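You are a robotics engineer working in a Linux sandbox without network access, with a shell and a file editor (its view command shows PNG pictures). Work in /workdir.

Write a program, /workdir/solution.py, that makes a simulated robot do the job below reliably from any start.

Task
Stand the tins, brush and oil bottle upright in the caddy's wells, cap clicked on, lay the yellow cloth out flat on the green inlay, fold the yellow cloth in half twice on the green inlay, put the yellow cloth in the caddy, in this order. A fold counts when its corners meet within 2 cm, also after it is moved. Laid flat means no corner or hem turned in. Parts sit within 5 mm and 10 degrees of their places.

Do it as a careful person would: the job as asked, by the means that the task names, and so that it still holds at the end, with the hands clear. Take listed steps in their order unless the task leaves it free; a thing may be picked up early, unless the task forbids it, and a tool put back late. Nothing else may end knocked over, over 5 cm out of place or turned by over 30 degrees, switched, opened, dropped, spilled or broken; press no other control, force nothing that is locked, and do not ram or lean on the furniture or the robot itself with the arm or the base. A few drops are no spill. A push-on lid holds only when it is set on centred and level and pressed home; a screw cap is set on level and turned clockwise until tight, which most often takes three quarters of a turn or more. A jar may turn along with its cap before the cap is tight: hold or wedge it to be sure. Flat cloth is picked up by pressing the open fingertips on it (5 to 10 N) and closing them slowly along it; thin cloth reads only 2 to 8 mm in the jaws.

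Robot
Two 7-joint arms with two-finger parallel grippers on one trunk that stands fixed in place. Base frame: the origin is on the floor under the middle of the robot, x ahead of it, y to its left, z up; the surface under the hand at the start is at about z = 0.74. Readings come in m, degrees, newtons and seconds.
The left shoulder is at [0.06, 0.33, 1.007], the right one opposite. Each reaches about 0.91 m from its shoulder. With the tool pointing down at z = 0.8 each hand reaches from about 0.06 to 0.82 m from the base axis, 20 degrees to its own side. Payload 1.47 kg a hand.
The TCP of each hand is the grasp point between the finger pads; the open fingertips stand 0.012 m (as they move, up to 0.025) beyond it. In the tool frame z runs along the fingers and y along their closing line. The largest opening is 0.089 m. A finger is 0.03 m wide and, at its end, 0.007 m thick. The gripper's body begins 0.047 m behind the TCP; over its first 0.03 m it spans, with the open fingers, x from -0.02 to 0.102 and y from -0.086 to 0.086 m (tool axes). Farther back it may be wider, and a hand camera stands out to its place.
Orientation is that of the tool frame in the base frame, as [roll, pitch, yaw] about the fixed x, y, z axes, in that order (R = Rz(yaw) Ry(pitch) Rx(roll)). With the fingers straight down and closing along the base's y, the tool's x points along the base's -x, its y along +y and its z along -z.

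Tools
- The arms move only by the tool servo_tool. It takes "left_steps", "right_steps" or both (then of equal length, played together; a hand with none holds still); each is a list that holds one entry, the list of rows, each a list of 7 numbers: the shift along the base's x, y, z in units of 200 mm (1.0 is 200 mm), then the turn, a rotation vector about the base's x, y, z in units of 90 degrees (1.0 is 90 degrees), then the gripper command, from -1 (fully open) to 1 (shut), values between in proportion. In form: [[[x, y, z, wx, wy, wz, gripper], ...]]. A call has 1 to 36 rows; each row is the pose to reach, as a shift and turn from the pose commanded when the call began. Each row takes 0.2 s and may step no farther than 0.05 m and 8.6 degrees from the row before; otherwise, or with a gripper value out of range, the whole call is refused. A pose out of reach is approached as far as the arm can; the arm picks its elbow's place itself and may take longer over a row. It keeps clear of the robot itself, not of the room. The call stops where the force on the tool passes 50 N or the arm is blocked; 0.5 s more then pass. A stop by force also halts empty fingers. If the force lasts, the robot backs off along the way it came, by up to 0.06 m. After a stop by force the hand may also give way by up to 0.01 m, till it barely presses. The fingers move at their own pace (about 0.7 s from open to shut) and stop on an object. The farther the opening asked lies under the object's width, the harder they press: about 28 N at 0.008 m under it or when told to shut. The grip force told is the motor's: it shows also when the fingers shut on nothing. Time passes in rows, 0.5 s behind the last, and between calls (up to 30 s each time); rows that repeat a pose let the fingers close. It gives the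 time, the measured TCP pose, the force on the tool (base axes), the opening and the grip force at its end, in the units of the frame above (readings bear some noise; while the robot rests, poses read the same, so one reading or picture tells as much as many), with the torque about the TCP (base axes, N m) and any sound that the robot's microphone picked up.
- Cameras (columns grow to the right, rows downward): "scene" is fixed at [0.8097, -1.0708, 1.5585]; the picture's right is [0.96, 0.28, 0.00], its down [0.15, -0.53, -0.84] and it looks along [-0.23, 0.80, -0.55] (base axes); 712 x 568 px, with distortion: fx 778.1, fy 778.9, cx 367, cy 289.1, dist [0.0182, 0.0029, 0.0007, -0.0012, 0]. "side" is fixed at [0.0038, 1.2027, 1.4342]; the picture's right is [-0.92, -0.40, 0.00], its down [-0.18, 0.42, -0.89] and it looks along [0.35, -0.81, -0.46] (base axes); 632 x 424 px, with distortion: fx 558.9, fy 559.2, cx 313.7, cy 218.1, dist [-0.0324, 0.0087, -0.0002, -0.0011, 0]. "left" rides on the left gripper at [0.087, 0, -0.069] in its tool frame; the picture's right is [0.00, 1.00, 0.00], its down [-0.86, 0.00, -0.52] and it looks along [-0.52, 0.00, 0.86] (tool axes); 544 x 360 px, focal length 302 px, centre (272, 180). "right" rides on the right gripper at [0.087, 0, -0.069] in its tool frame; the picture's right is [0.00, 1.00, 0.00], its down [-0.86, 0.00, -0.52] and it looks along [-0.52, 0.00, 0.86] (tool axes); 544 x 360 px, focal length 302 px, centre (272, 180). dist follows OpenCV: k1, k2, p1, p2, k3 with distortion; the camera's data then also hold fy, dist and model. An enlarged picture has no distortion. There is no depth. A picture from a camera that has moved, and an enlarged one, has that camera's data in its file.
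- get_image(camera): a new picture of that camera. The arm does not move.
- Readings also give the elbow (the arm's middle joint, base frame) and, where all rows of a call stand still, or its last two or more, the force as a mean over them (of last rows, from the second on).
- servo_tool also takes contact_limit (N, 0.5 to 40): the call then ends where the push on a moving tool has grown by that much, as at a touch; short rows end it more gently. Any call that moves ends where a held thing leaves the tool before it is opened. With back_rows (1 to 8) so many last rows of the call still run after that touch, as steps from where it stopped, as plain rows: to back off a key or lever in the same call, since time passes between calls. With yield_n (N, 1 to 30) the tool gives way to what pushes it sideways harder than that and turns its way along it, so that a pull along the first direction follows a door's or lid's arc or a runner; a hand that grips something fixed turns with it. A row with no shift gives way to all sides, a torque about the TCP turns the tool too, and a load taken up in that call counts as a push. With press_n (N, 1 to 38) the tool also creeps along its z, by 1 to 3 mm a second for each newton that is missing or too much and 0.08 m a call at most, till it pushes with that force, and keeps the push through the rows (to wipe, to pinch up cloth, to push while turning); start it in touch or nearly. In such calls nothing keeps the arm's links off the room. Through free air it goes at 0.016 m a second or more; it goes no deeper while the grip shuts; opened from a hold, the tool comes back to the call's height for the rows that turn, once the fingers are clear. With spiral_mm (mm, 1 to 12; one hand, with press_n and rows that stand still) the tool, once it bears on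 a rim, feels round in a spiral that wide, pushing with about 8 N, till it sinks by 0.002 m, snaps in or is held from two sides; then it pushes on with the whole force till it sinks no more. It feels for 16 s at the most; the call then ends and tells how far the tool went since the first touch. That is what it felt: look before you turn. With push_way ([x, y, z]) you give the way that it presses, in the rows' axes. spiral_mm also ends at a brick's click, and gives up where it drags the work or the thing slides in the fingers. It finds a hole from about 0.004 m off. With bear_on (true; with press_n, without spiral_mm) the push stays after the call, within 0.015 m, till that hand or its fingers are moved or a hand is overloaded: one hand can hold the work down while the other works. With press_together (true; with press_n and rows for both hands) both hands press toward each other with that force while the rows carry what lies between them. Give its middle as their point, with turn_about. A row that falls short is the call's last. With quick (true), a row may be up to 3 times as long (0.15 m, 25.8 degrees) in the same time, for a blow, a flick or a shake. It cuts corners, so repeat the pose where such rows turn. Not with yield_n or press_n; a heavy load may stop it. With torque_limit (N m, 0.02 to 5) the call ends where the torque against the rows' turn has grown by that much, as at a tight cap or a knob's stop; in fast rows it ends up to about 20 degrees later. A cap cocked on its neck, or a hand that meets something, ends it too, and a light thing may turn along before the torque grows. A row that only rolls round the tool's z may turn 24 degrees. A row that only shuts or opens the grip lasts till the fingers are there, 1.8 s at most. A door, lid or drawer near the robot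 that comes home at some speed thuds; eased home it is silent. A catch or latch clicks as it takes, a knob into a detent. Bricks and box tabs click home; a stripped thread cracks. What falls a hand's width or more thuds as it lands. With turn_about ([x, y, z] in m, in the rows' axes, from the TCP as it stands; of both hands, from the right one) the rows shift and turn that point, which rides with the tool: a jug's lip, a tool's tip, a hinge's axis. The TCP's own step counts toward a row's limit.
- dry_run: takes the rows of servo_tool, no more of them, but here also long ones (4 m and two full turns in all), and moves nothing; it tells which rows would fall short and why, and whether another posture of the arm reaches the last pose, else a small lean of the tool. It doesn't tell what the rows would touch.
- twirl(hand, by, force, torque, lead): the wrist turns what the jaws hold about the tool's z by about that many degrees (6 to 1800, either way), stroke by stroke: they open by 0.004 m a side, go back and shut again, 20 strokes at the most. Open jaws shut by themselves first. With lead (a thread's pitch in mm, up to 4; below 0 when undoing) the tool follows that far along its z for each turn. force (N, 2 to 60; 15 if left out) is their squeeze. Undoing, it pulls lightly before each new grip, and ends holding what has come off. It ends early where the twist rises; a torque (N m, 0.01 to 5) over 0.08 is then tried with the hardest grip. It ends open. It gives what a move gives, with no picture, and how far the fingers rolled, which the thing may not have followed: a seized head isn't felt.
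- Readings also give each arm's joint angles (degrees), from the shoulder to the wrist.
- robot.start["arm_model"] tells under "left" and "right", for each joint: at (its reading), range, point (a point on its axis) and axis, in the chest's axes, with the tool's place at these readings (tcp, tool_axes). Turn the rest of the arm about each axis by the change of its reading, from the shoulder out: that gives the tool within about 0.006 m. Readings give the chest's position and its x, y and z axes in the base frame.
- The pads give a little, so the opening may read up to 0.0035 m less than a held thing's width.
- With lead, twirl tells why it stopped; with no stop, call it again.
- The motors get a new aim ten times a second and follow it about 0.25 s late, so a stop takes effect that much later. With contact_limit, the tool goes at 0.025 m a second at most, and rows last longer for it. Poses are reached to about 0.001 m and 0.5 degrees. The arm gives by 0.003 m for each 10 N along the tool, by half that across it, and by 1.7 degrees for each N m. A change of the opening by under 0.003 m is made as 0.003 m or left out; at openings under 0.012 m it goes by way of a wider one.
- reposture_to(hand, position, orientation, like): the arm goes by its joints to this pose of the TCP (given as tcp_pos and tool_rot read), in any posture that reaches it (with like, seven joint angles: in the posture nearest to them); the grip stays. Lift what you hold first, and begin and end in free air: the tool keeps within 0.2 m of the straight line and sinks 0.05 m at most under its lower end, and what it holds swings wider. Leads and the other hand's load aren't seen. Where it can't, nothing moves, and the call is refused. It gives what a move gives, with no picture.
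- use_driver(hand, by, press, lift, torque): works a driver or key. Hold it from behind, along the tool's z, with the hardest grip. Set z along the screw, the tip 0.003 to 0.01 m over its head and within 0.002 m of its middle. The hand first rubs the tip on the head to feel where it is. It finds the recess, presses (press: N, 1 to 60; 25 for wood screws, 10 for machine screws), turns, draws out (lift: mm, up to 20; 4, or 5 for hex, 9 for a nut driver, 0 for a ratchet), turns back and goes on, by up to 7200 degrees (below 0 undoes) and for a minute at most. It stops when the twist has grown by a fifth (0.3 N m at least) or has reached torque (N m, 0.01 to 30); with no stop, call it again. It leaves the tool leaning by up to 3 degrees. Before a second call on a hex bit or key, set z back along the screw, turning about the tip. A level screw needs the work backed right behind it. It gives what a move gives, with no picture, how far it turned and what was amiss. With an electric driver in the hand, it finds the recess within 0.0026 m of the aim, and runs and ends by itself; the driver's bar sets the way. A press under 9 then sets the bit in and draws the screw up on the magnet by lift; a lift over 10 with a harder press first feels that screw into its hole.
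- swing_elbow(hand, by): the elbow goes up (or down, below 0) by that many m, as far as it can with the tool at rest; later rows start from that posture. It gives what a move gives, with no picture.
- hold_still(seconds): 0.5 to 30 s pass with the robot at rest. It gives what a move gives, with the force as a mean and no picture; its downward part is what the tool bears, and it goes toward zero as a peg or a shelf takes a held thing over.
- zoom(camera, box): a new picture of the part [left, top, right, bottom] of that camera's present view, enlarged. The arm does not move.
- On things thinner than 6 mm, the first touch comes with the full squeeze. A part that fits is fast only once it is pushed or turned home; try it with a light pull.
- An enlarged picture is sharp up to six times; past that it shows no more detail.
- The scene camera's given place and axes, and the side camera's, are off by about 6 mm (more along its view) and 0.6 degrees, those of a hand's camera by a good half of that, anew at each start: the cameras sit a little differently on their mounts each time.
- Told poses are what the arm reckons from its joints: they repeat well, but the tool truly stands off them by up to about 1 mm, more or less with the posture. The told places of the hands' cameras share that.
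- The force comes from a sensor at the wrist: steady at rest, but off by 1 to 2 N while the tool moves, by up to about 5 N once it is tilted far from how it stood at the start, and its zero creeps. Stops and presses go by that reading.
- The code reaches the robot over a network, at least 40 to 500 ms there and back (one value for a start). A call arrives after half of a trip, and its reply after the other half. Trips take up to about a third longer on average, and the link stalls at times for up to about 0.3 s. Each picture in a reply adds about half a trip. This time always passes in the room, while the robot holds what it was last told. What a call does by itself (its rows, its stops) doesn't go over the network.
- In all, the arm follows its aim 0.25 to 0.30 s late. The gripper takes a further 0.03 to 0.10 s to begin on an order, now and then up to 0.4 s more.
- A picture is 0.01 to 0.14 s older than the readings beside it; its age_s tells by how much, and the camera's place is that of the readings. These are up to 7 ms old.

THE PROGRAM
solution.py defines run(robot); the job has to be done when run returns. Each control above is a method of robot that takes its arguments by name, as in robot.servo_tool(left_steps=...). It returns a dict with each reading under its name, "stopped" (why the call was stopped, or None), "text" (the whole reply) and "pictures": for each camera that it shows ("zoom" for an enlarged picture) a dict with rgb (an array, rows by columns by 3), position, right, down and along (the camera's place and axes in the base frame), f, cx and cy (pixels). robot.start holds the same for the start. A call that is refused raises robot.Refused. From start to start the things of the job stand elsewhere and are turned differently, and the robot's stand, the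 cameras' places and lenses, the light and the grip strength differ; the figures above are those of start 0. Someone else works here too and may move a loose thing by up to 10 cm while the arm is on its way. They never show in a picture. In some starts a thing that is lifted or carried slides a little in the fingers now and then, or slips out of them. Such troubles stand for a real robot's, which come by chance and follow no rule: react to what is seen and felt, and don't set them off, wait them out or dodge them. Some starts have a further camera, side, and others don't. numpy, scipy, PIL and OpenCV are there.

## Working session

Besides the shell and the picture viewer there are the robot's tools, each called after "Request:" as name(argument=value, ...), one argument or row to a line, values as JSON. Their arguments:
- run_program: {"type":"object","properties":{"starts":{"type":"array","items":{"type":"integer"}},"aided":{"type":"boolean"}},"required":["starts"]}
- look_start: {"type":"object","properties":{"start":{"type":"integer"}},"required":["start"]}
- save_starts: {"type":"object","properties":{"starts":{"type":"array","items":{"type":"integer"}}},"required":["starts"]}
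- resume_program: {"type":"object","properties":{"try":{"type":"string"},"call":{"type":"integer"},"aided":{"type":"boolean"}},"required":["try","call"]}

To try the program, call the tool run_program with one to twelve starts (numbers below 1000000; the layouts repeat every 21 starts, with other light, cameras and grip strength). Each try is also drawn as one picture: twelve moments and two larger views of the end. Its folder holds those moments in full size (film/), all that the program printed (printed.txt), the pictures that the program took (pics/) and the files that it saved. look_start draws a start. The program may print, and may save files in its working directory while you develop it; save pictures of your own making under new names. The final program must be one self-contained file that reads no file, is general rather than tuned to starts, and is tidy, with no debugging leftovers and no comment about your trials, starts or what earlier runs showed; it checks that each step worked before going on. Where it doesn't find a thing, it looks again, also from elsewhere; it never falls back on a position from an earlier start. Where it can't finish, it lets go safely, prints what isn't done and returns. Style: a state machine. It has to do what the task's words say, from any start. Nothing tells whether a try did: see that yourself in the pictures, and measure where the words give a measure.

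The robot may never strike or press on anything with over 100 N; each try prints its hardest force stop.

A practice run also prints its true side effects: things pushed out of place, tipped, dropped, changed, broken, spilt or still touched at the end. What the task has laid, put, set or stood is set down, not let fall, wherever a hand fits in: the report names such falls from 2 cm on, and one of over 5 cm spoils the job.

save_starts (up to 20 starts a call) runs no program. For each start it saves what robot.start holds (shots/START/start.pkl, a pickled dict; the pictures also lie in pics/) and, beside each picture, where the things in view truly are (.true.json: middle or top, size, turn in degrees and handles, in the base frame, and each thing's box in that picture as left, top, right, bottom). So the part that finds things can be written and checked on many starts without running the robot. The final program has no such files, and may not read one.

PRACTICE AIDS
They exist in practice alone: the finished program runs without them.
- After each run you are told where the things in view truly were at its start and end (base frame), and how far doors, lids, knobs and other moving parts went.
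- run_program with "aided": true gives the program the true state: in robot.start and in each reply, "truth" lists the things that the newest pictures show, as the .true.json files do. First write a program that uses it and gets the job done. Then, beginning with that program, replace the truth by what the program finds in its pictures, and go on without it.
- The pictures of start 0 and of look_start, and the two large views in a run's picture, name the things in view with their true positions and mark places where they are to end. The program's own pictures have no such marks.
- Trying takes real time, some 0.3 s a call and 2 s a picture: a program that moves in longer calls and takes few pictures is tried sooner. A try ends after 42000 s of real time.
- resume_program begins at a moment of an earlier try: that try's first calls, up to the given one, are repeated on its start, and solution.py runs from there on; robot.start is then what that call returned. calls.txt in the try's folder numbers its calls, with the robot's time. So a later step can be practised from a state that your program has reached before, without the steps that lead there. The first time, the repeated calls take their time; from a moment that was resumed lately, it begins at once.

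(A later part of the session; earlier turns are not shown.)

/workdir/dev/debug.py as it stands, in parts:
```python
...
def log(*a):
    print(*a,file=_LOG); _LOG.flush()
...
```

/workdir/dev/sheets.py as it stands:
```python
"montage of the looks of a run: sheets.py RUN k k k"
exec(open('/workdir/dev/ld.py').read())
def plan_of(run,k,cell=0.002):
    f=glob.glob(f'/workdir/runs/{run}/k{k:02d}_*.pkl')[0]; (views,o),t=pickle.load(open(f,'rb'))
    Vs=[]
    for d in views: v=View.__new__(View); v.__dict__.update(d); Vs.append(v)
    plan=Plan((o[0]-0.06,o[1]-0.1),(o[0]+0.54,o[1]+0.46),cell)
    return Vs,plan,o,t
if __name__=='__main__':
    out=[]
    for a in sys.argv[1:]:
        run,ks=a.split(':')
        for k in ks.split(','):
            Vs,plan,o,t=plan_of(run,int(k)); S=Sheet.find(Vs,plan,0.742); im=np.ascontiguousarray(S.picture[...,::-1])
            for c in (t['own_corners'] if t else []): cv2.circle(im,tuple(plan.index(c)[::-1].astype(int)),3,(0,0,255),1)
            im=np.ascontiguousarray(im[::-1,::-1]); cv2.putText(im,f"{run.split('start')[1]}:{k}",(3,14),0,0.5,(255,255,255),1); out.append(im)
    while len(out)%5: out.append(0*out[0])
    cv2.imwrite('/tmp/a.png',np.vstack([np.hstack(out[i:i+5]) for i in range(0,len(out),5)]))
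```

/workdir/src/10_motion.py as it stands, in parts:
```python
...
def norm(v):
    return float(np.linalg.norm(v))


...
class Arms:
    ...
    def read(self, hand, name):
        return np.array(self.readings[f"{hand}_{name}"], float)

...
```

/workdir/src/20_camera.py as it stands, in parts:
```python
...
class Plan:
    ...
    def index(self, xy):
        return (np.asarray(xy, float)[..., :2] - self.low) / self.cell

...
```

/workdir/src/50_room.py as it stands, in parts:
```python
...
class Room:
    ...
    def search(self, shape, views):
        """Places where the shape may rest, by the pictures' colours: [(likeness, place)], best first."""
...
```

View /tmp/a.png

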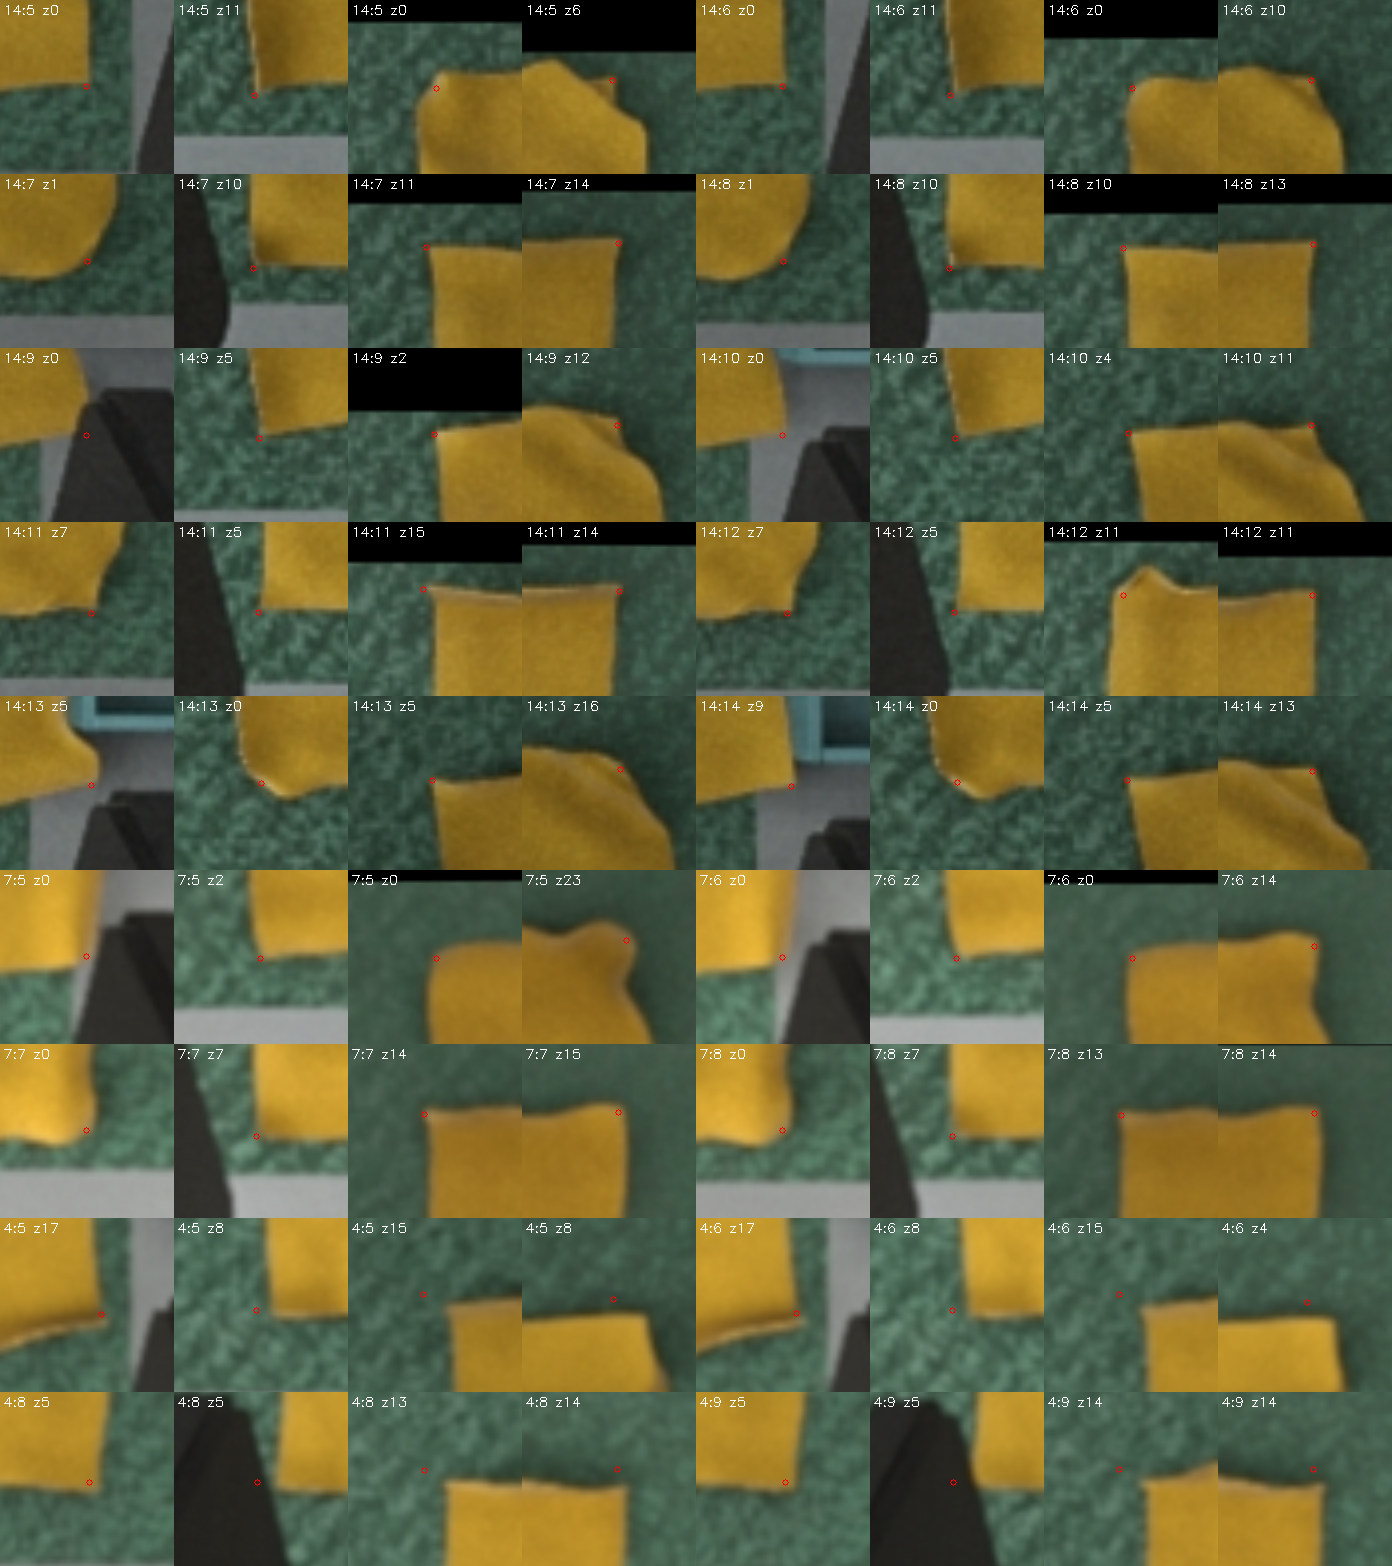

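```bash
cd /workdir; python3 dev/sheets.py 061_start18:10,11,13,14,16,17,19,20,21,23 061_start20:3,4,43,44,39 061_start21:7,8 061_start6:14,15,17; grep -E "choose|TAUT|DRAPE|SHEET|PINCH" runs/061_start18/log.txt | sed -n '/SHEET k10 /,/SHEET k15 /p' | cut -c1-250
```

```text
   SHEET k10 area 0.997 L [414, 415] W [297, 291] short [-2, -3, 2, 2, 5, 5, 11, 3, -1, 2] over [-17, -29, -90] | open 0.98 c [[441, 47, 0], [428, 330, 6], [21, 323, 12], [34, 34, 0]] pairs [407, 407, 283, 290, 503, 493]
   choose 9.48 9.93 94 [([0.424, 0.143], 1.0), ([0.443, -0.146], 0.0)]
   PINCH 7 [0.002, 0.0023] [[-87.95, 0.0, -0.0, 0.046], [-36.328, 0.0, -0.0, 0.046]]
   TAUT 0.2641 [ 0.6 -1.9 -1. ] [ 0.3  0.4 -0.1]
   DRAPE 0.4 0.445
   SHEET k11 area 0.896 L [353, 417] W [272, 304] short [51, 3, 18, 18, 2, 2, -1, 2, 6, 11] over [-85, 16, -136] | open 0.88 c [[103, -13, 5], [83, 260, 1], [491, 288, 7], [420, 32, 1]] pairs [320, 409, 274, 266, 491, 407]
   choose 8.33 8.54 94 [([0.492, 0.081], 1.0), ([0.512, -0.186], 1.0)]
   PINCH 7 [0.0029, 0.0029] [[-86.267, 0.0, -0.0, 0.046], [-74.788, 0.0, -0.0, 0.046]]
   TAUT 0.2491 [ 0.8 -0.2 -0.8] [ 1.2  0.2 -0.6]
   DRAPE 0.4 0.445
   SHEET k12 area 1.001 L [408, 416] W [300, 292] short [3, -3, -1, -1, 3, 3, 13, 2, -2, 0] over [-22, -25, -94] | open 0.98 c [[435, 41, 14], [430, 326, 13], [25, 324, 11], [34, 33, 0]] pairs [401, 405, 285, 291, 498, 493]
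   SHEET k13 area 1.001 L [410, 416] W [299, 292] short [2, -3, 0, 0, 3, 3, 13, 2, -1, -1] over [-25, -25, -94] | open 0.98 c [[441, 41, 12], [433, 327, 13], [29, 324, 11], [37, 33, 0]] pairs [404, 404, 286, 291, 500, 493]
   choose 9.51 9.96 94 [([0.432, 0.145], 1.0), ([0.452, -0.151], 0.0)]
   PINCH 7 [0.0023, 0.0023] [[-88.014, 0.0, -0.0, 0.046], [-35.683, 0.0, -0.0, 0.046]]
   TAUT 0.2607 [ 0.9 -2.7 -1.8] [ 1.1  2.6 -0.3]
   DRAPE 0.4 0.445
   SHEET k14 area 0.947 L [373, 415] W [290, 301] short [34, 2, 5, 5, -1, -1, 3, 2, 13, 4] over [-49, 19, -88] | open 0.94 c [[105, -21, 0], [47, 260, 0], [452, 334, 9], [430, 67, 1]] pairs [337, 412, 287, 268, 497, 429]
   choose 8.48 8.75 100 [([0.458, 0.08], 0.84), ([0.51, -0.198], 0.86)]
   PINCH 7 [0.0023, 0.0101] [[-77.538, 0.0, -0.0, 0.046], [112.489, -2.295, 5.544, 0.046]]
   TAUT 0.2557 [ 1.1 -2.3 -1. ] [ 1.3  1.8 -0.7]
   DRAPE 0.4 0.445
   SHEET k15 area 1.004 L [413, 415] W [299, 292] short [-2, -3, 0, 0, 3, 3, 13, 3, -1, -1] over [-13, -40, -78] | open 0.98 c [[428, 42, 6], [426, 332, 12], [22, 345, 11], [19, 58, 0]] pairs [409, 404, 290, 287, 507, 491]
```

View /tmp/a.png

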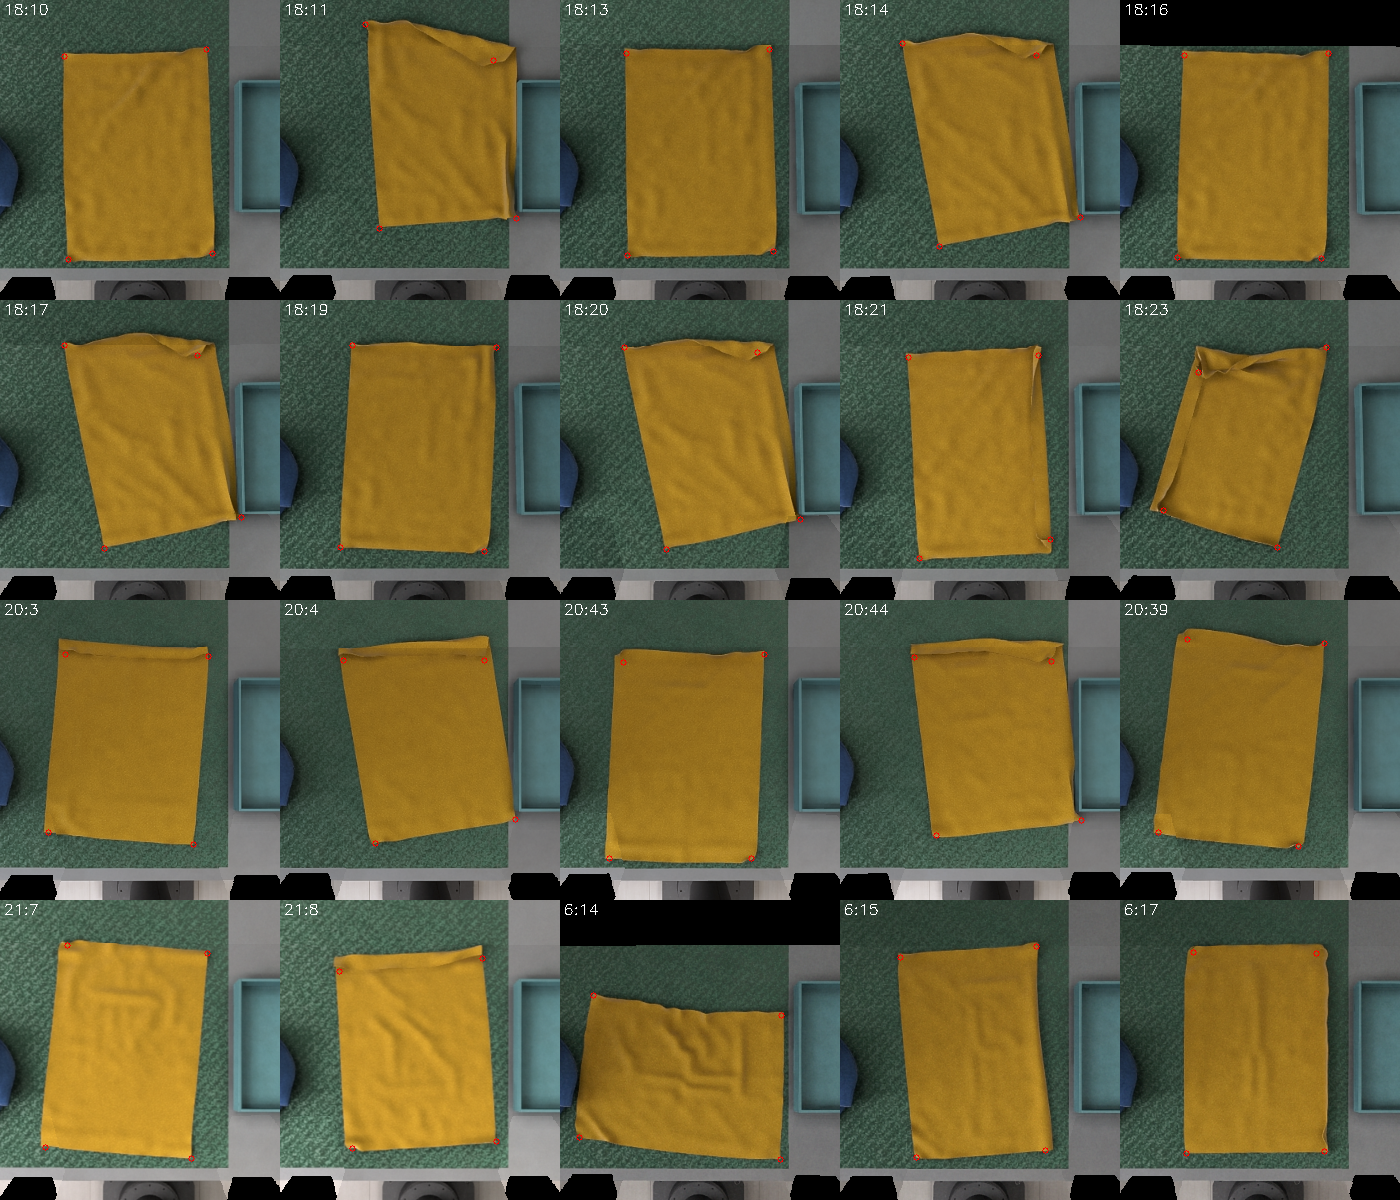

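```bash
cd /workdir; cat > dev/rounds.py <<'EOF'
import sys,re,glob,numpy as np
rows=[]
for pat in sys.argv[1:]:
  for d in sorted(glob.glob('/workdir/runs/'+pat),key=lambda d:int(d.split('start')[-1])):
    prev=None; cur=None
    for l in open(d+'/log.txt'):
        t=l.split()
        if not t: continue
        if t[0]=='inlay': o=np.array([float(t[1]),float(t[2])])
        if t[0]=='choose' and prev is not None:
            cs=eval(l[l.index('[('):]); cur=dict(tips=[(np.array(c[0])-o)*1000 for c in cs],sharp=[c[1] for c in cs],prev=prev,par='')
        if t[0]=='PAR' and cur is not None: cur['par']=' '.join(t[1:])
        if t[0]=='PINCH' and cur is not None: cur['w']=eval(l[l.index('['):l.index(']')+1])
        if t[0]=='TAUT' and cur is not None: cur['span']=float(t[1])
        if t[0]=='DRAPE' and cur is not None: cur['end']=float(t[1])
        if t[0]=='laid' and cur is not None: cur['laid']=np.array(eval(l.split('laid')[1].split('tips')[0]))
        if t[0]=='SHEET' and ' c ' in l:
            c=np.array(eval(re.search(r' c (.*) pairs',l).group(1))); now=(t[1],float(t[3]),c)
            if cur and 'laid' in cur and cur['prev'][1]>0.8:
                p=cur['prev'][2]; idx=[int(np.linalg.norm(p[:,:2]-tp,axis=1).argmin()) for tp in cur['tips']]
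                dist=[np.linalg.norm(p[i,:2]-tp) for i,tp in zip(idx,cur['tips'])]
                if max(dist)<25 and sorted(idx) in([0,1],[2,3]):
                    other={0:3,1:2,2:1,3:0}; flip=np.mean([tp[0] for tp in cur['tips']])<p[:,0].mean()
                    s=f"s{d.split('start')[-1]:>3} {now[0]:>3} {'FLIP' if flip else 'same'} {cur['par']} a{cur['prev'][1]*100:.0f}->{now[1]*100:.0f} span{cur['span']*1000:.0f} "
                    for k,i in enumerate(idx):
                        s+=f"| sh{cur['sharp'][k]:.1f} z0={p[i,2]:2d} w{cur['w'][k]*1000:.1f} laidL{np.linalg.norm(cur['laid'][i,:2]-cur['laid'][other[i],:2]):.0f} z{cur['laid'][i,2]:2d} -> L{np.linalg.norm(c[i,:2]-c[other[i],:2]):.0f} z{c[i,2]:2d} drag{c[other[i],0]-cur['laid'][other[i],0]:3d} "
                    rows.append((flip,s))
            prev=now; cur=None
for _,s in sorted(rows,key=lambda r:r[0]): print(s)
EOF
python3 dev/rounds.py '061*'
```

```text
s 14  k5 same  a90->100 span256 | sh0.0 z0= 6 w2.3 laidL387 z 0 -> L409 z 0 drag 11 | sh1.0 z0= 3 w2.3 laidL386 z15 -> L407 z 6 drag 22 
s 20 k17 same  a103->101 span264 | sh1.0 z0= 9 w1.9 laidL383 z 2 -> L393 z12 drag 21 | sh1.0 z0= 0 w2.2 laidL388 z 4 -> L410 z 0 drag 27 
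s 20 k19 same  a102->103 span256 | sh1.0 z0=12 w2.2 laidL382 z 6 -> L409 z 4 drag 16 | sh0.8 z0= 0 w2.2 laidL383 z10 -> L410 z 0 drag  7 
s 20 k21 same  a103->102 span265 | sh1.0 z0= 7 w1.9 laidL393 z 9 -> L407 z 9 drag  6 | sh0.9 z0= 0 w2.2 laidL385 z 4 -> L414 z 0 drag  7 
s 21  k6 same  a86->102 span271 | sh0.7 z0=18 w3.2 laidL372 z16 -> L399 z12 drag 17 | sh1.0 z0= 0 w2.3 laidL385 z 5 -> L409 z 0 drag  7 
s  4  k5 FLIP  a88->97 span267 | sh1.0 z0= 0 w2.5 laidL384 z 3 -> L402 z15 drag 19 | sh1.0 z0= 8 w1.5 laidL338 z 7 -> L395 z 8 drag  9 
s  4  k7 FLIP  a96->96 span278 | sh1.0 z0= 8 w2.1 laidL386 z16 -> L413 z 0 drag 24 | sh1.0 z0=17 w1.5 laidL371 z31 -> L411 z 0 drag  8 
s  4  k8 FLIP  a96->97 span266 | sh0.9 z0= 0 w2.5 laidL381 z 5 -> L400 z13 drag 24 | sh1.0 z0=10 w2.5 laidL382 z 7 -> L402 z14 drag 17 
s  4 k11 FLIP  a98->97 span266 | sh1.0 z0= 5 w2.1 laidL377 z13 -> L413 z 0 drag 12 | sh1.0 z0= 5 w1.5 laidL393 z20 -> L414 z 0 drag  1 
s  6 k15 FLIP  a96->93 span274 | sh1.0 z0= 3 w2.3 laidL378 z 5 -> L401 z11 drag  1 | sh0.9 z0=13 w2.1 laidL348 z19 -> L408 z 0 drag  0 
s  6 k16 FLIP  a93->96 span247 | sh0.9 z0= 0 w2.3 laidL366 z16 -> L401 z10 drag  0 | sh1.0 z0= 0 w2.9 laidL365 z 6 -> L393 z12 drag  2 
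s  6 k18 FLIP  a97->97 span255 | sh1.0 z0= 0 w2.3 laidL375 z 5 -> L400 z13 drag  0 | sh0.8 z0=15 w2.9 laidL364 z20 -> L403 z 0 drag  0 
s  6 k37 FLIP  a99->97 span267 | sh1.0 z0= 9 w2.9 laidL353 z19 -> L392 z 4 drag 13 | sh1.0 z0= 0 w2.9 laidL352 z 8 -> L371 z14 drag -3 
s  7  k4 FLIP  a88->88 span269 | sh1.0 z0=14 w2.3 laidL374 z 8 -> L368 z 7 drag 27 | sh1.0 z0= 0 w2.0 laidL340 z 2 -> L313 z 1 drag 38 
s  7  k5 FLIP  a88->99 span236 | sh1.0 z0=10 w2.0 laidL377 z29 -> L411 z 0 drag  2 | sh0.4 z0= 0 w2.9 laidL350 z19 -> L397 z23 drag  1 
s  7  k7 FLIP  a100->100 span264 | sh0.9 z0= 2 w2.3 laidL381 z 6 -> L403 z14 drag  0 | sh0.7 z0= 0 w8.5 laidL382 z 4 -> L407 z15 drag  0 
s 13  k7 FLIP  a98->100 span274 | sh1.0 z0= 3 w2.3 laidL383 z 5 -> L400 z16 drag 22 | sh0.8 z0= 7 w2.1 laidL378 z25 -> L415 z 3 drag  8 
s 14  k7 FLIP  a100->100 span271 | sh1.0 z0=11 w2.3 laidL383 z 7 -> L409 z11 drag  4 | sh1.0 z0= 0 w2.3 laidL376 z 3 -> L399 z14 drag  1 
s 14  k9 FLIP  a100->100 span255 | sh1.0 z0=10 w2.3 laidL382 z19 -> L415 z 2 drag 11 | sh0.0 z0= 1 w2.7 laidL343 z 6 -> L400 z12 drag  6 
s 14 k11 FLIP  a100->99 span263 | sh1.0 z0= 5 w2.3 laidL387 z 4 -> L401 z15 drag 20 | sh1.0 z0= 0 w2.3 laidL378 z 4 -> L396 z14 drag  8 
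s 14 k13 FLIP  a99->99 span255 | sh1.0 z0= 5 w2.3 laidL377 z11 -> L406 z 5 drag 26 | sh0.0 z0= 7 w2.7 laidL340 z 5 -> L390 z16 drag 25 
s 14 k15 FLIP  a100->98 span268 | sh0.2 z0= 0 w2.7 laidL341 z 7 -> L392 z12 drag 17 | sh1.0 z0= 9 w8.0 laidL377 z16 -> L405 z 7 drag  7 
s 14 k27 FLIP  a96->99 span267 | sh0.6 z0= 6 w2.7 laidL371 z13 -> L403 z 9 drag 16 | sh1.0 z0= 0 w2.3 laidL386 z 2 -> L397 z14 drag 23 
s 14 k34 FLIP  a99->100 span260 | sh0.8 z0=14 w2.1 laidL379 z29 -> L406 z 0 drag 17 | sh0.5 z0= 4 w2.3 laidL362 z28 -> L406 z 7 drag 22 
s 14 k43 FLIP  a81->91 span253 | sh0.0 z0= 8 w3.2 laidL335 z13 -> L324 z15 drag 25 | sh1.0 z0= 8 w2.3 laidL383 z 3 -> L390 z12 drag 24 
s 18  k5 FLIP  a91->89 span237 | sh1.0 z0=10 w2.3 laidL385 z 3 -> L404 z 5 drag 28 | sh1.0 z0=20 w3.6 laidL372 z32 -> L415 z 1 drag 13 
s 18 k11 FLIP  a100->90 span264 | sh1.0 z0=12 w2.0 laidL388 z 4 -> L409 z 7 drag 66 | sh0.0 z0= 0 w2.3 laidL350 z 7 -> L320 z 1 drag 44 
s 18 k12 FLIP  a90->100 span249 | sh1.0 z0= 1 w2.9 laidL382 z 5 -> L405 z13 drag  7 | sh1.0 z0= 5 w2.9 laidL379 z 5 -> L401 z14 drag 10 
s 18 k14 FLIP  a100->95 span261 | sh1.0 z0=11 w2.3 laidL381 z22 -> L412 z 9 drag 27 | sh0.0 z0= 0 w2.3 laidL340 z 7 -> L337 z 1 drag 38 
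s 18 k15 FLIP  a95->100 span256 | sh0.8 z0= 0 w2.3 laidL377 z 6 -> L404 z12 drag  1 | sh0.9 z0= 0 w10.1 laidL387 z 8 -> L409 z 6 drag  6 
s 18 k17 FLIP  a100->94 span259 | sh1.0 z0=11 w2.3 laidL388 z17 -> L413 z 7 drag 27 | sh0.3 z0= 0 w2.3 laidL336 z 7 -> L335 z 1 drag 35 
s 18 k18 FLIP  a94->99 span243 | sh1.0 z0= 0 w2.3 laidL363 z 6 -> L396 z16 drag  1 | sh1.0 z0= 0 w3.2 laidL370 z 7 -> L399 z 6 drag  2 
s 18 k20 FLIP  a100->93 span269 | sh1.0 z0= 5 w8.8 laidL382 z23 -> L411 z 7 drag 22 | sh0.3 z0= 0 w2.3 laidL337 z 6 -> L344 z 1 drag 31 
s 18 k21 FLIP  a93->90 span243 | sh1.0 z0= 3 w2.3 laidL381 z 6 -> L403 z13 drag  4 | sh1.0 z0= 0 w11.2 laidL353 z 5 -> L370 z24 drag 15 
s 18 k32 FLIP  a91->88 span260 | sh0.7 z0= 8 w2.9 laidL333 z 4 -> L313 z 6 drag 12 | sh0.6 z0= 0 w2.9 laidL358 z 7 -> L350 z 2 drag  6 
s 18 k33 FLIP  a88->100 span266 | sh0.9 z0= 5 w2.9 laidL360 z17 -> L398 z 7 drag  0 | sh1.0 z0= 0 w2.3 laidL380 z 5 -> L404 z13 drag  0 
s 20  k4 FLIP  a96->94 span273 | sh1.0 z0= 1 w3.0 laidL375 z 4 -> L371 z 9 drag 26 | sh1.0 z0= 3 w1.9 laidL344 z23 -> L324 z10 drag 40 
s 20  k5 FLIP  a94->103 span267 | sh1.0 z0= 4 w2.2 laidL383 z16 -> L411 z 4 drag  6 | sh1.0 z0= 0 w2.2 laidL386 z 3 -> L400 z13 drag 17 
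s 20 k13 FLIP  a100->103 span272 | sh0.9 z0= 5 w2.2 laidL377 z13 -> L405 z 9 drag 29 | sh1.0 z0= 0 w2.2 laidL379 z 2 -> L398 z15 drag 19 
s 20 k15 FLIP  a103->103 span269 | sh0.7 z0= 0 w1.9 laidL378 z 7 -> L404 z11 drag  9 | sh1.0 z0=10 w1.9 laidL401 z17 -> L413 z 0 drag  6 
s 20 k23 FLIP  a103->103 span264 | sh0.0 z0=10 w2.2 laidL359 z16 -> L408 z 8 drag  3 | sh1.0 z0= 0 w2.2 laidL382 z 2 -> L407 z11 drag  1 
s 20 k34 FLIP  a93->93 span242 | sh0.7 z0= 5 w2.2 laidL382 z17 -> L409 z 4 drag 13 | sh1.0 z0=16 w3.3 laidL381 z28 -> L413 z 5 drag 23 
s 20 k38 FLIP  a84->101 span273 | sh0.6 z0= 0 w2.2 laidL360 z 3 -> L391 z15 drag 29 | sh1.0 z0= 5 w2.2 laidL381 z12 -> L405 z11 drag 23 
s 20 k40 FLIP  a101->97 span272 | sh1.0 z0= 4 w3.0 laidL365 z16 -> L360 z19 drag 25 | sh0.7 z0= 4 w1.9 laidL384 z15 -> L381 z21 drag 35 
s 20 k42 FLIP  a96->103 span278 | sh0.8 z0= 0 w2.2 laidL382 z 3 -> L396 z12 drag  4 | sh1.0 z0= 7 w2.2 laidL379 z 3 -> L403 z11 drag  2 
s 20 k44 FLIP  a103->93 span272 | sh1.0 z0= 0 w2.2 laidL382 z 4 -> L360 z 6 drag 47 | sh0.5 z0= 3 w3.0 laidL352 z 6 -> L324 z 1 drag 47 
s 20 k45 FLIP  a93->101 span264 | sh0.7 z0= 0 w2.2 laidL374 z 3 -> L390 z11 drag  2 | sh1.0 z0= 7 w3.0 laidL369 z 8 -> L396 z12 drag  0 
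s 21  k8 FLIP  a102->95 span270 | sh1.0 z0= 0 w2.3 laidL359 z15 -> L355 z14 drag  6 | sh0.9 z0= 2 w2.3 laidL362 z 6 -> L366 z 9 drag 20 
s 21  k9 FLIP  a95->102 span285 | sh1.0 z0= 0 w2.3 laidL370 z 4 -> L395 z18 drag  0 | sh1.0 z0=10 w2.1 laidL396 z15 -> L417 z 0 drag  1 
s 21 k33 FLIP  a86->102 span268 | sh1.0 z0=16 w2.3 laidL360 z27 -> L404 z 6 drag 18 | sh1.0 z0= 8 w2.1 laidL357 z25 -> L392 z 0 drag 14 
s 26 k12 FLIP  a86->103 span284 | sh1.0 z0= 0 w1.4 laidL395 z16 -> L409 z 3 drag 13 | sh1.0 z0=11 w2.5 laidL374 z22 -> L414 z10 drag 32 
s 26 k19 FLIP  a90->103 span276 | sh1.0 z0= 0 w2.5 laidL382 z 5 -> L394 z15 drag 30 | sh1.0 z0= 0 w2.5 laidL357 z 4 -> L398 z15 drag 40 
s 26 k30 FLIP  a90->88 span264 | sh1.0 z0= 0 w2.5 laidL359 z 4 -> L331 z 3 drag 30 | sh0.0 z0=22 w2.9 laidL311 z26 -> L302 z25 drag 32 
s 26 k31 FLIP  a88->103 span275 | sh1.0 z0= 5 w1.4 laidL393 z19 -> L411 z 0 drag 26 | sh0.8 z0=12 w1.4 laidL385 z17 -> L404 z 0 drag 30 
s 26 k33 FLIP  a103->103 span263 | sh1.0 z0= 0 w2.5 laidL386 z 6 -> L411 z10 drag 32 | sh0.9 z0= 9 w2.5 laidL371 z25 -> L408 z 1 drag 31 
```

```bash
cd /workdir; ls runs/061_start13 | grep -v pkl; for d in runs/0[0-6]*_start*; do python3 - "$d" <<'EOF'
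import sys,re,numpy as np,os
d=sys.argv[1]
if os.path.exists(d+'/log.txt'):
    L=[[float(x) for x in m.split()] for m in re.findall(r'   caddy \[([^]]*)\]',open(d+'/log.txt').read()) if ',' not in m]
    if len(L)>1 and np.ptp(np.array(L)[:,:2],axis=0).max()>0.008: print(d,np.round(L,3)[:,:2].tolist()[:4])
EOF
done; cat dev/lg.py | head -30
```

```text
calls.txt
film
film.png
log.txt
pics
printed.txt
solution.py
runs/009_start0 [[0.3, -0.3], [0.2, 0.2], [0.3, -0.2], [-0.3, 1.3]]
runs/009_start10 [[-0.6, -0.3], [0.1, 0.2], [0.5, 0.7], [0.1, 0.7]]
runs/009_start14 [[0.1, -0.1], [0.2, -0.2], [0.0, 0.4], [-0.4, -0.2]]
runs/009_start5 [[-0.3, 0.2], [0.2, 0.1], [0.1, -0.2], [0.0, 0.3]]
runs/010_start15 [[0.698, -0.219], [0.707, -0.261]]
import sys,re,glob,numpy as np
def S(x): return str(np.round(x).astype(int).tolist()).replace(' ','')
def spread(c): return round(np.linalg.norm(c[:,None]-c[None],axis=2).max())
def state(c):
    D=np.linalg.norm(c[:,None]-c[None],axis=2)
    if D.max()>420:
        row=c[1,:2]-c[0,:2]+c[2,:2]-c[3,:2]; row=row/np.linalg.norm(row); row*=np.sign(row[1]); l=(c[2,:2]+c[3,:2]-c[0,:2]-c[1,:2])/2; l*=np.sign(l[0])
        return f'flat {S(c)} du {l@row:.0f}'
    if D.max()>120: return f'{S(c[0])}{S(c[1])} pairs {S(c[3]-c[0])} {S(c[2]-c[1])}'
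    return f'{S(c.mean(0))} {S(c-c.mean(0))} MAX {spread(c)}'
for pat in sys.argv[1:]:
  for d in sorted(glob.glob('/workdir/runs/'+pat)):
    for l in open(d+'/log.txt').read().split('\n'):
        t=l.split()
        if not t: continue
        if t[0]=='JOB': print(d[14:],l[4:].replace("'",'').replace(' ',''))
        if t[0]=='SHEET' and ' c ' in l:
            c=np.array(eval(re.search(r' c (.*) pairs',l).group(1)))
            print(' ',t[1],t[3],''.join(t[4:10]),state(c))
        if t[0] in('pinched','hung','straight','laid'):
            c=np.array(eval(l.split(t[0])[1].split('tips')[0])); m=np.array(eval(l.split('tips')[1]))[:,:2].astype(float)
            if t[0]=='pinched':
                u=m[0]-m[1]; u/=np.linalg.norm(u); n=np.array([u[1],-u[0]]); e=c[:,:2]-m[1]
                print('    pinched n',S(e@n),'u',S(e@u))
            else: print('   ',t[0],state(c))
        if t[0] in ('TROUBLE','tray','SQUARE','REL'): print('   ',l.strip()[:100])
        if t[0]=='PINCH': print('   ',l.split('[[')[0].strip())
```

```bash
cd /workdir; cat src/65_stower.py
```

```text
# ----------------------------------------------------------------------------
# Finding, taking and putting the parts with the right hand
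# ----------------------------------------------------------------------------

class Stower:
    def __init__(self, scout):
        self.scout, self.arms, self.eyes, self.room = scout, scout.arms, scout.eyes, scout.room
        self.route = None

    def close_up(self, view, shape, place):
        return self.eyes.zoom("right", view, place[0] + (shape.rims(place) - place[0]) * (1 + 0.024 / shape.length))

    def survey(self, wanted):
        """Looks over the table from more and more places until the wanted part is made out."""
        room = self.room
        views, loose = [], [shape for shape in PARTS if shape not in room.stowed]
        for k in range(len(Scout.LOOKOUTS)):
            view = self.scout.lookout(k)
            if view and not views and not self.scout.caddy_stands(view):
                self.scout.measure_caddy()
            views = views[-1:] + [view] if view else views
            if view is None or len(views) < 2:
                continue
            for shape in list(loose):
                found = self.candidates(shape, views)
                log('   survey', k, shape.name, [(round(f[0], 2), np.round(f[1][0], 3).tolist()) for f in found[:1]])  #DBG
                if found and found[0][0] > 0.5:
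                    room.places[shape] = found[0][1]
                    loose.remove(shape)
                else:
                    room.places.pop(shape, None)
            if wanted not in loose:
                return
        raise Trouble(f"the {wanted.name} was not found")

    def candidates(self, shape, views):
        """Places where the part may be, best first, but for those in another part or in the dark of an empty well."""
        room, goal = self.room, self.room.goal(shape)
        wells = [room.caddy.well(owner) for owner in Caddy.WELLS if owner not in room.stowed] if shape is CAP else []
        found = [(likeness, place) for likeness, place in room.search(shape, views)
                 if all(other.distance(p, place[0]) > 0 for other, p in room.places.items() if other is not shape)
                 and all(norm((well - place[0])[:2]) > 0.012 for well in wells)]
        if shape is CAP and BOTTLE in room.stowed:
            found.append((min(CAP.likeness(view, goal[0][None], UP)[0] for view in views), goal))
        return sorted(found, key=lambda f: -f[0])

    def locate(self, shape):
        """Measures a part's place from close above; False if it is not about where it was last seen."""
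        guess = self.room.places[shape][0]
        for _ in range(2):
            view = self.scout.view_of("right", guess, 0.23)
            found = self.candidates(shape, [view]) if view else []
            if not found or found[0][0] < 0.4:
                return False
            best, (centre, _) = max(found, key=lambda f: f[0] - 0.5 * norm(f[1][0] - guess))
            if norm((centre - guess)[:2]) < 0.035:
                break
            guess = centre
        found = [f for f in found if f[0] > best - 0.35 and norm(f[1][0] - centre) < 0.045]
        close = self.eyes.zoom("right", view, centre + (shape.length / 2 + 0.018) * np.vstack([np.eye(3), -np.eye(3)]))
        fits = [(*shape.fit(place, [close], above=self.hidden_below(place)), likeness) for likeness, place in found]
        place, share, _ = max(fits, key=lambda f: f[1] + 0.4 * f[2])
        log('   locate', shape.name, np.round(place[0], 4), np.round(place[1], 2), round(share, 2), round(_, 2)); logtruth(shape, place)  #DBG
        if share < 0.5:
            return False
        self.room.places[shape] = self.open_end_down(place, close) if shape is CAP else place
        return self.others_in_place(view, shape)

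    def hidden_below(self, place):
        caddy = self.room.caddy
        in_block = (np.abs(caddy.local(place[0])[:2]) < caddy.HALF).all() and not caddy.over_tray(place[0])
        return caddy.top[2] if in_block else 0.0

    def others_in_place(self, view, shape):
        """Whether the taller loose parts that the picture shows are still where they were."""
        return all(other.likeness(view, centre[None], axis)[0] > 0.15
                   for other, (centre, axis) in self.room.places.items()
                   if other is not shape and other not in self.room.stowed and other.half_height(axis) > 0.012
                   and view.sees(other.rims((centre, axis))).all())

    def open_end_down(self, place, top_view):
        """The cap's place with its axis from the open end to the closed one, found by looking into its ends."""
        centre, axis = place

        def hollowness(view, end):
            (middle, way), share = CAP.fit((centre, -end), [view], RESTING, 0.003)
            face, light = middle - way * CAP.length / 2, view.rgb.astype(np.float32).mean(-1) + 2
            inner, rim = (np.median(view.sample(light, face + ring((0, 0, 0), r, 24)[0] @ frame_about(way).T))
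                          for r in (0.004, 0.0077))
            log('   hollow', np.round(end, 2), round(inner / rim, 2), round(share, 2))  #DBG
            return (0.75 - inner / rim) * (share > 0.4)

        if standing(axis):
            return centre, -UP if hollowness(top_view, UP) > 0 else UP
        evidence = 0.5 * (CAP.fit(place, [top_view])[1] - CAP.fit((centre, -axis), [top_view])[1])
        log('   chamfer', round(evidence, 2))  #DBG
        for sign in (1, -1) if evidence > 0 else (-1, 1):
            end = -sign * axis
            view = abs(evidence) < 0.3 and self.scout.view_of("right", centre, 0.25, (55, 45),
                                                              azimuth(end) + np.array([0, 20, -20]))
            if view:
                evidence += sign * hollowness(self.close_up(view, CAP, place), end)
        return centre, axis if evidence > 0 else -axis

    def plan(self, shape):
        """How the part gets to its goal, or first into the tray, lying or standing so that it can go on."""
        room, start, goal = self.room, self.room.places[shape], self.room.goal(shape)
        planner = Planner(room, shape)

        def route_to(place, mouth):
            for _, width, take, put in planner.grips(start, place)[:10]:
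                way = planner.way(start, moved(take, opening=width), moved(put, opening=width), mouth)
                if way and self.arms.can_follow({"right": [way[0], take] + way + [put]}):
                    return Route(width, take, way, put, start, place)
            return None

        route = route_to(goal, room.goal(BOTTLE)[0][2] + BOTTLE.length / 2 if shape is CAP else room.caddy.top[2])
        if route is None:
            for place in planner.stopovers(start, goal)[:6]:
                route = route or route_to(place, room.caddy.top[2])
        if route is None:
            raise Trouble(f"no way was found to carry the {shape.name}")
        log('   route', shape.name, 'take', np.round(route.take, 3).tolist(), 'put', np.round(route.put, 3).tolist(), 'way z', [round(float(q[2]), 3) for q in route.way], np.round(route.goal[1], 2))  #DBG
        self.route = route

    def holds(self):
        return (self.route is not None and self.arms.opening["right"] < self.route.width
                and -0.005 < self.arms.width("right") - self.route.width < 0.004)

    def pick(self, shape):
        """Takes the part after a last look at it; returns its place in the tool's axes."""
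        arms, route = self.arms, self.route
        top = shape.rims(route.start)[:, 2].max()
        self.scout.travel({"right": moved(route.take, UP * (top + 0.016 - lowest(route.take)))})
        close = self.close_up(self.eyes.look("right"), shape, route.start)
        place, share = shape.fit(route.start, [close], above=self.hidden_below(route.start))
        off = at((place[0] - route.start[0])[:2], 0)
        log('   hover', np.round(off * 1000, 1), round(np.degrees(np.arccos(min(1, place[1] @ route.start[1]))), 1), round(share, 2))  #DBG
        if share < (0.4 if norm(off) < 0.003 else 0.6) or place[1] @ route.start[1] < 0.99:
            raise Trouble(f"the {shape.name} has moved")
        off *= 0.5 if norm(off) < 0.0025 else 1
        take = moved(route.take, off)
        arms.move({"right": [moved(arms.pose("right"), off), take]}, step=0.005, contact_limit=5)
        if arms.pose("right")[2] > take[2] + 0.003:
            raise Trouble(f"the fingers met something at the {shape.name}")
        arms.move({"right": [moved(take, opening=route.width - 0.008)] * 2})
        if not self.holds():
            raise Trouble(f"the jaws missed the {shape.name}")
        del self.room.places[shape]
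        frame = arms.frame("right")
        return (route.start[0] + off - arms.read("right", "tcp_pos")) @ frame, route.start[1] @ frame

    def carry(self, shape):
        way = [moved(q, opening=self.arms.opening["right"]) for q in self.route.way]
        self.arms.go({"right": way[:1] * 2 + way[1:]}, step=0.025, turn=6)
        if not self.holds():
            raise Trouble(f"the {shape.name} has slipped out")

    def held_place(self, held):
        frame = self.arms.frame("right")
        return self.arms.read("right", "tcp_pos") + frame @ held[0], frame @ held[1]

    def regard_held(self, shape, held):
        """The part's place in the tool's axes as the camera shows it now."""
        frame, place = self.arms.frame("right"), self.held_place(held)
        close = self.close_up(self.eyes.look("right"), shape, place)
        seen, share = shape.fit(place, [close], (0.004, 0.0002, 0.006, 0.002, 0.12, 0.002), 0.008, frame)
        shift, tilt = seen[0] - place[0], np.degrees(np.arccos(min(1, seen[1] @ place[1])))
        log('   held', np.round(shift @ frame * 1000, 1), round(tilt, 1), round(share, 2)); logtruth(shape, place); logtruth(shape, seen)  #DBG
        if share < 0.5 or (norm(shift) < 0.002 and tilt < 3):
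            return held
        return (seen[0] - self.arms.read("right", "tcp_pos")) @ frame, seen[1] @ frame

    def pose_for(self, held, goal):
        """The pose near the present one that has the held part at the goal."""
        now, (_, axis) = self.arms.pose("right"), self.held_place(held)
        frame = turning(np.cross(axis, goal[1])) @ self.arms.frame("right")
        face, lean = face_and_lean(frame, now[3])
        return pose(goal[0] - frame @ held[0], face, lean, now[6])

    def lower(self, put):
        """Goes down to a pose until the part bears; returns how far above the pose it came to rest."""
        arms = self.arms
        arms.move({"right": [moved(put, z=arms.pose("right")[2])]}, step=0.005)
        arms.move({"right": [moved(put, -0.0015 * UP)]}, step=0.004, contact_limit=4)
        return arms.pose("right")[2] - put[2]

    def put(self, shape, held, goal):
        """Lowers the held part onto the goal; a broad one feels its way into its well if it lands on the rim."""
        arms, put, in_tray = self.arms, self.pose_for(held, goal), self.room.caddy.over_tray(goal[0])
        short = self.lower(put)
        log('   put short', round(short * 1000, 1))  #DBG
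        for width in (4, 7) if shape.hold.width > 0.02 and not in_tray else ():
            if short > 0.009 and self.holds():
                arms.move({"right": [arms.pose("right")] * 2}, press_n=8, push_way=[0, 0, -1], spiral_mm=width)
                if arms.pose("right")[2] - put[2] < short - 0.0015:
                    self.lower(moved(arms.pose("right"), z=put[2]))
                short = arms.pose("right")[2] - put[2]
                log('   spiral short', round(short * 1000, 1))  #DBG
        if not self.holds():
            raise Trouble(f"the {shape.name} has slipped out")
        if short > (0.018 if in_tray else 0.009):
            raise Trouble(f"the {shape.name} does not go home")
        self.let_go()
        self.room.places[shape] = goal

    def let_go(self):
        """Opens the jaws a little and draws them straight up."""
        arms = self.arms
        here = moved(arms.pose("right"), opening=max(arms.opening["right"], arms.width("right") + 0.012))
        arms.move({"right": [here, here]})
        self.route = None
        arms.go({"right": [moved(here, 0.012 * UP), moved(here, UP * max(0.02, self.room.table + 0.11 - lowest(here)))]},
                step=0.02)

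    def put_back(self):
        """Takes what the hand holds back the way it came, and sets it down where it was taken."""
        now = self.arms.pose("right")
        way = [moved(q, 0.008 * UP, opening=now[6]) for q in self.route.way]
        nearest = min(range(len(way)), key=lambda k: norm((way[k] - now)[:2]))
        self.arms.go({"right": [moved(now, z=max(now[2], way[nearest][2]))] + way[nearest::-1]}, step=0.025, turn=6)
        self.lower(moved(self.route.take, -0.004 * UP, opening=now[6]))
        self.let_go()

    def is_home(self, shape, slants=(35, 20, -25)):
        """Looks whether the part stands upright at its goal, with the caddy where it was."""
        goal = self.room.goal(shape)
        view = self.scout.view_of("right", goal[0], 0.24, slants)
        if view is None:
            return False
        spread = (0.003, 0.003, 0.003 if shape is CAP else 0.0005, 0.05, 0.05, 0.05)
        (centre, axis), share = shape.fit(goal, [self.close_up(view, shape, goal)], spread, above=self.hidden_below(goal))
        log('   CHECK', np.round((centre - goal[0]) * 1000, 1), np.round(axis, 3), share); logtruth(shape, (centre, axis))  #DBG
        return (share > 0.5 and norm(centre - goal[0]) < 0.0045 and axis[2] > np.cos(np.radians(8))
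                and self.scout.caddy_stands(view, 0.3, 0.005))

    def press_cap(self):
        """Presses the cap with the shut fingertips, harder and harder, until it is heard to snap."""
        arms, top = self.arms, self.room.goal(CAP)[0] + UP * CAP.length / 2
        over = by_tip("right", top + 0.015 * UP, 0.0)
        self.scout.travel({"right": over})
        if not arms.move({"right": [moved(over, -0.022 * UP)]}, step=0.003, contact_limit=3):
            raise Trouble("the fingers did not meet the cap")
        before = arms.snaps
        for force in (10, 19, 28, 38, 38):
            if arms.snaps == before:
                eased = moved(arms.pose("right"), at(np.clip(0.0005 * arms.force("right")[:2], -0.003, 0.003), 0))
                arms.move({"right": [eased] * 6}, press_n=force, push_way=[0, 0, -1])
        arms.shift("right", 0.05 * UP)
        return arms.snaps > before
```

```bash
cd /workdir; for d in runs/06[3-9]* runs/070*; do grep -hE "^JOB|RES lift|SHOT (free|end|spine)|PINCH" $d/log.txt | cut -c1-200; done 2>/dev/null | tail -50; ls runs | tail -15; grep -n -B8 -A3 TROUBLE runs/061_start26/log.txt | tail -14 | cut -c1-330
```

```text
JOB None
JOB {'run': '061_start7', 'call': 435, 'do': 'lvl', 'aim': 0.018, 'lean': 35, 'ins': (0.026, 0.026)}
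   PINCH 9 [0.002, 0.0023] [[-89.257, 0.078, -5.999, 0.034], [-89.257, -0.078, 5.999, 0.034]]
   SHOT free [[-46, 86, -9], [-56, 100, -21], [35, -98, 19], [67, -88, 10]] max 227 w [0.02, 0.0204]
JOB {'run': '061_start7', 'call': 435, 'tests': [{}, {'rows': 8}, {'f': 5}, {'side': 1}, {'f': 16}]}
JOB {'run': '061_start7', 'call': 435, 'tests': [{}, {'rows': 8}, {'f': 5}, {'side': 1}, {'f': 16}]}
JOB {'run': '061_start7', 'call': 435, 'f': 5, 'shut': ((0.012, 0), (0, 0))}
   RES lift [0.0036, 0.004] [26.1, 27.8] dy R(low,top) L(low,top) [37, 36, -34, -35] dx [-1, -1, 1, 1]
   SHOT free [[-7, 3, -1], [-3, -2, -2], [2, -1, 11], [8, -1, -7]] max 19 w [0.0888, 0.0888]
JOB {'run': '061_start7', 'call': 435, 'f': 4, 'w': 0.05, 'shut': ((0.012, 0), (0, 0))}
   RES lift [0.0032, 0.004] [28.2, 28.0] dy R(low,top) L(low,top) [32, 32, -18, -19] dx [-6, -5, 2, 2]
   SHOT free [[-4, 3, -2], [-3, -1, -1], [1, -1, 11], [7, 0, -8]] max 20 w [0.0888, 0.0888]
JOB {'run': '061_start7', 'call': 435, 'do': 's', 'sf': 5}
   PINCH 5 [0.004] [[89.475, 0.0, 0.0, 0.045]]
   SHOT spine [[-5, 3, -2], [-4, -1, 0], [1, -1, 10], [7, 0, -8]] max 19 w [0.0888, 0.004]
   SHOT end [[2, 3, -2], [-2, 2, -1], [0, -5, 11], [0, -1, -8]] max 19 w [0.0888, 0.0888]
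JOB {'run': '061_start7', 'call': 435, 'tests': [{'f': 6}, {'f': 6, 'secs': 7, 'dx': 0.012, 'dy': 0.012}, {'f': 20, 'secs': 4}]}
061_start22
061_start26
061_start4
061_start6
061_start7
061_start8
062_start7
063_start22
064_start7
065_start7
066_start7
067_start7
068_start7
069_start7
070_start7
767-#457 servo_tool t=807.0 real1  n1 L[0.5872, 0.0044, 1.1151][0, 31, 0] F[0.4, -0.8, 0.7] w0.0889 g0.0
--
1771-   kept 36 look
1772-   SHEET k36 area 1.032 L [418, 420] W [301, 300] short [-6, -7, -4, -4, -3, -3, 1, 0, 10, -2] over [-46, -26, -90] | open 1.0 c [[58, 24, 0], [48, 320, 0], [459, 334, 10], [465, 45, 1]] pairs [408, 411, 296, 289, 507, 500]
1773-===== square_cloth None 1067
1774-   SQUARE 2.3
1775-#1068 dry_run t=None real1 right hand would fall short: row 12, 13, 14 (row 12: joint 5 at its end (1 is at the shoulder); short by 0.06 m and 1.0 degrees; another posture of the arm reaches the last pose)
1776-#1069 dry_run t=None real0 every row is in reach
1777-#1070 servo_tool t=1908.8 real5  n26 L[0.5267, 0.1314, 0.7978][-34, 0, 0] F[-0.7, 0.3, 0.3] w0.0 g22.0 n26 R[0.8803, -0.1249, 0.8247][-34, 78, 19] F[0.6, -0.1, -0.4] w0.0 g22.7 | the right forearm leant on something, up to 15 N stops so far: 1 stopped in row 26 (right hand): the arm was blocked; the commanded pose is now th
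1778-#1071 servo_tool t=1910.2 real3  n3 L[0.5253, 0.1316, 0.7808][-34, 0, 0] F[-0.7, 0.4, -0.4] w0.0 g22.2 n3 R[0.8837, -0.1222, 0.829][-34, 79, 19] F[0.2, -0.1, -0.3] w0.0 g22.7 | the right forearm leant on something, up to 56 N hardest press of base, trunk or arm so far: 55 N stops so far: 2 stopped in row 3 (right hand): the
1779:TROUBLE the right hand did not arrive (stopped in row 3 (right hand): the arm was blocked (forearm on something outside); the commanded pose is now the measured one)
1780-===== look_at_cloth None 1071
1781-#1072 servo_tool t=1915.6 real5  n24 L[0.5868, 0.0038, 1.117][0, 31, 0] F[-0.1, 0.0, 0.2] w0.0886 g0.0 n24 R[0.3589, -0.3802, 1.0801][0, 0, 0] F[0.4, -0.3, -0.6] w0.0889 g0.1 | the right forearm leant on something, up to 5 N hardest press of base, trunk or arm so far: 55 N stops so far: 2
1782-#1073 servo_tool t=1916.5 real1  n1 L[0.5868, 0.0024, 1.1148][0, 31, 0] F[0.0, 0.0, 0.7] w0.0886 g0.2 | hardest press of base, trunk or arm so far: 55 N stops so far: 2
```

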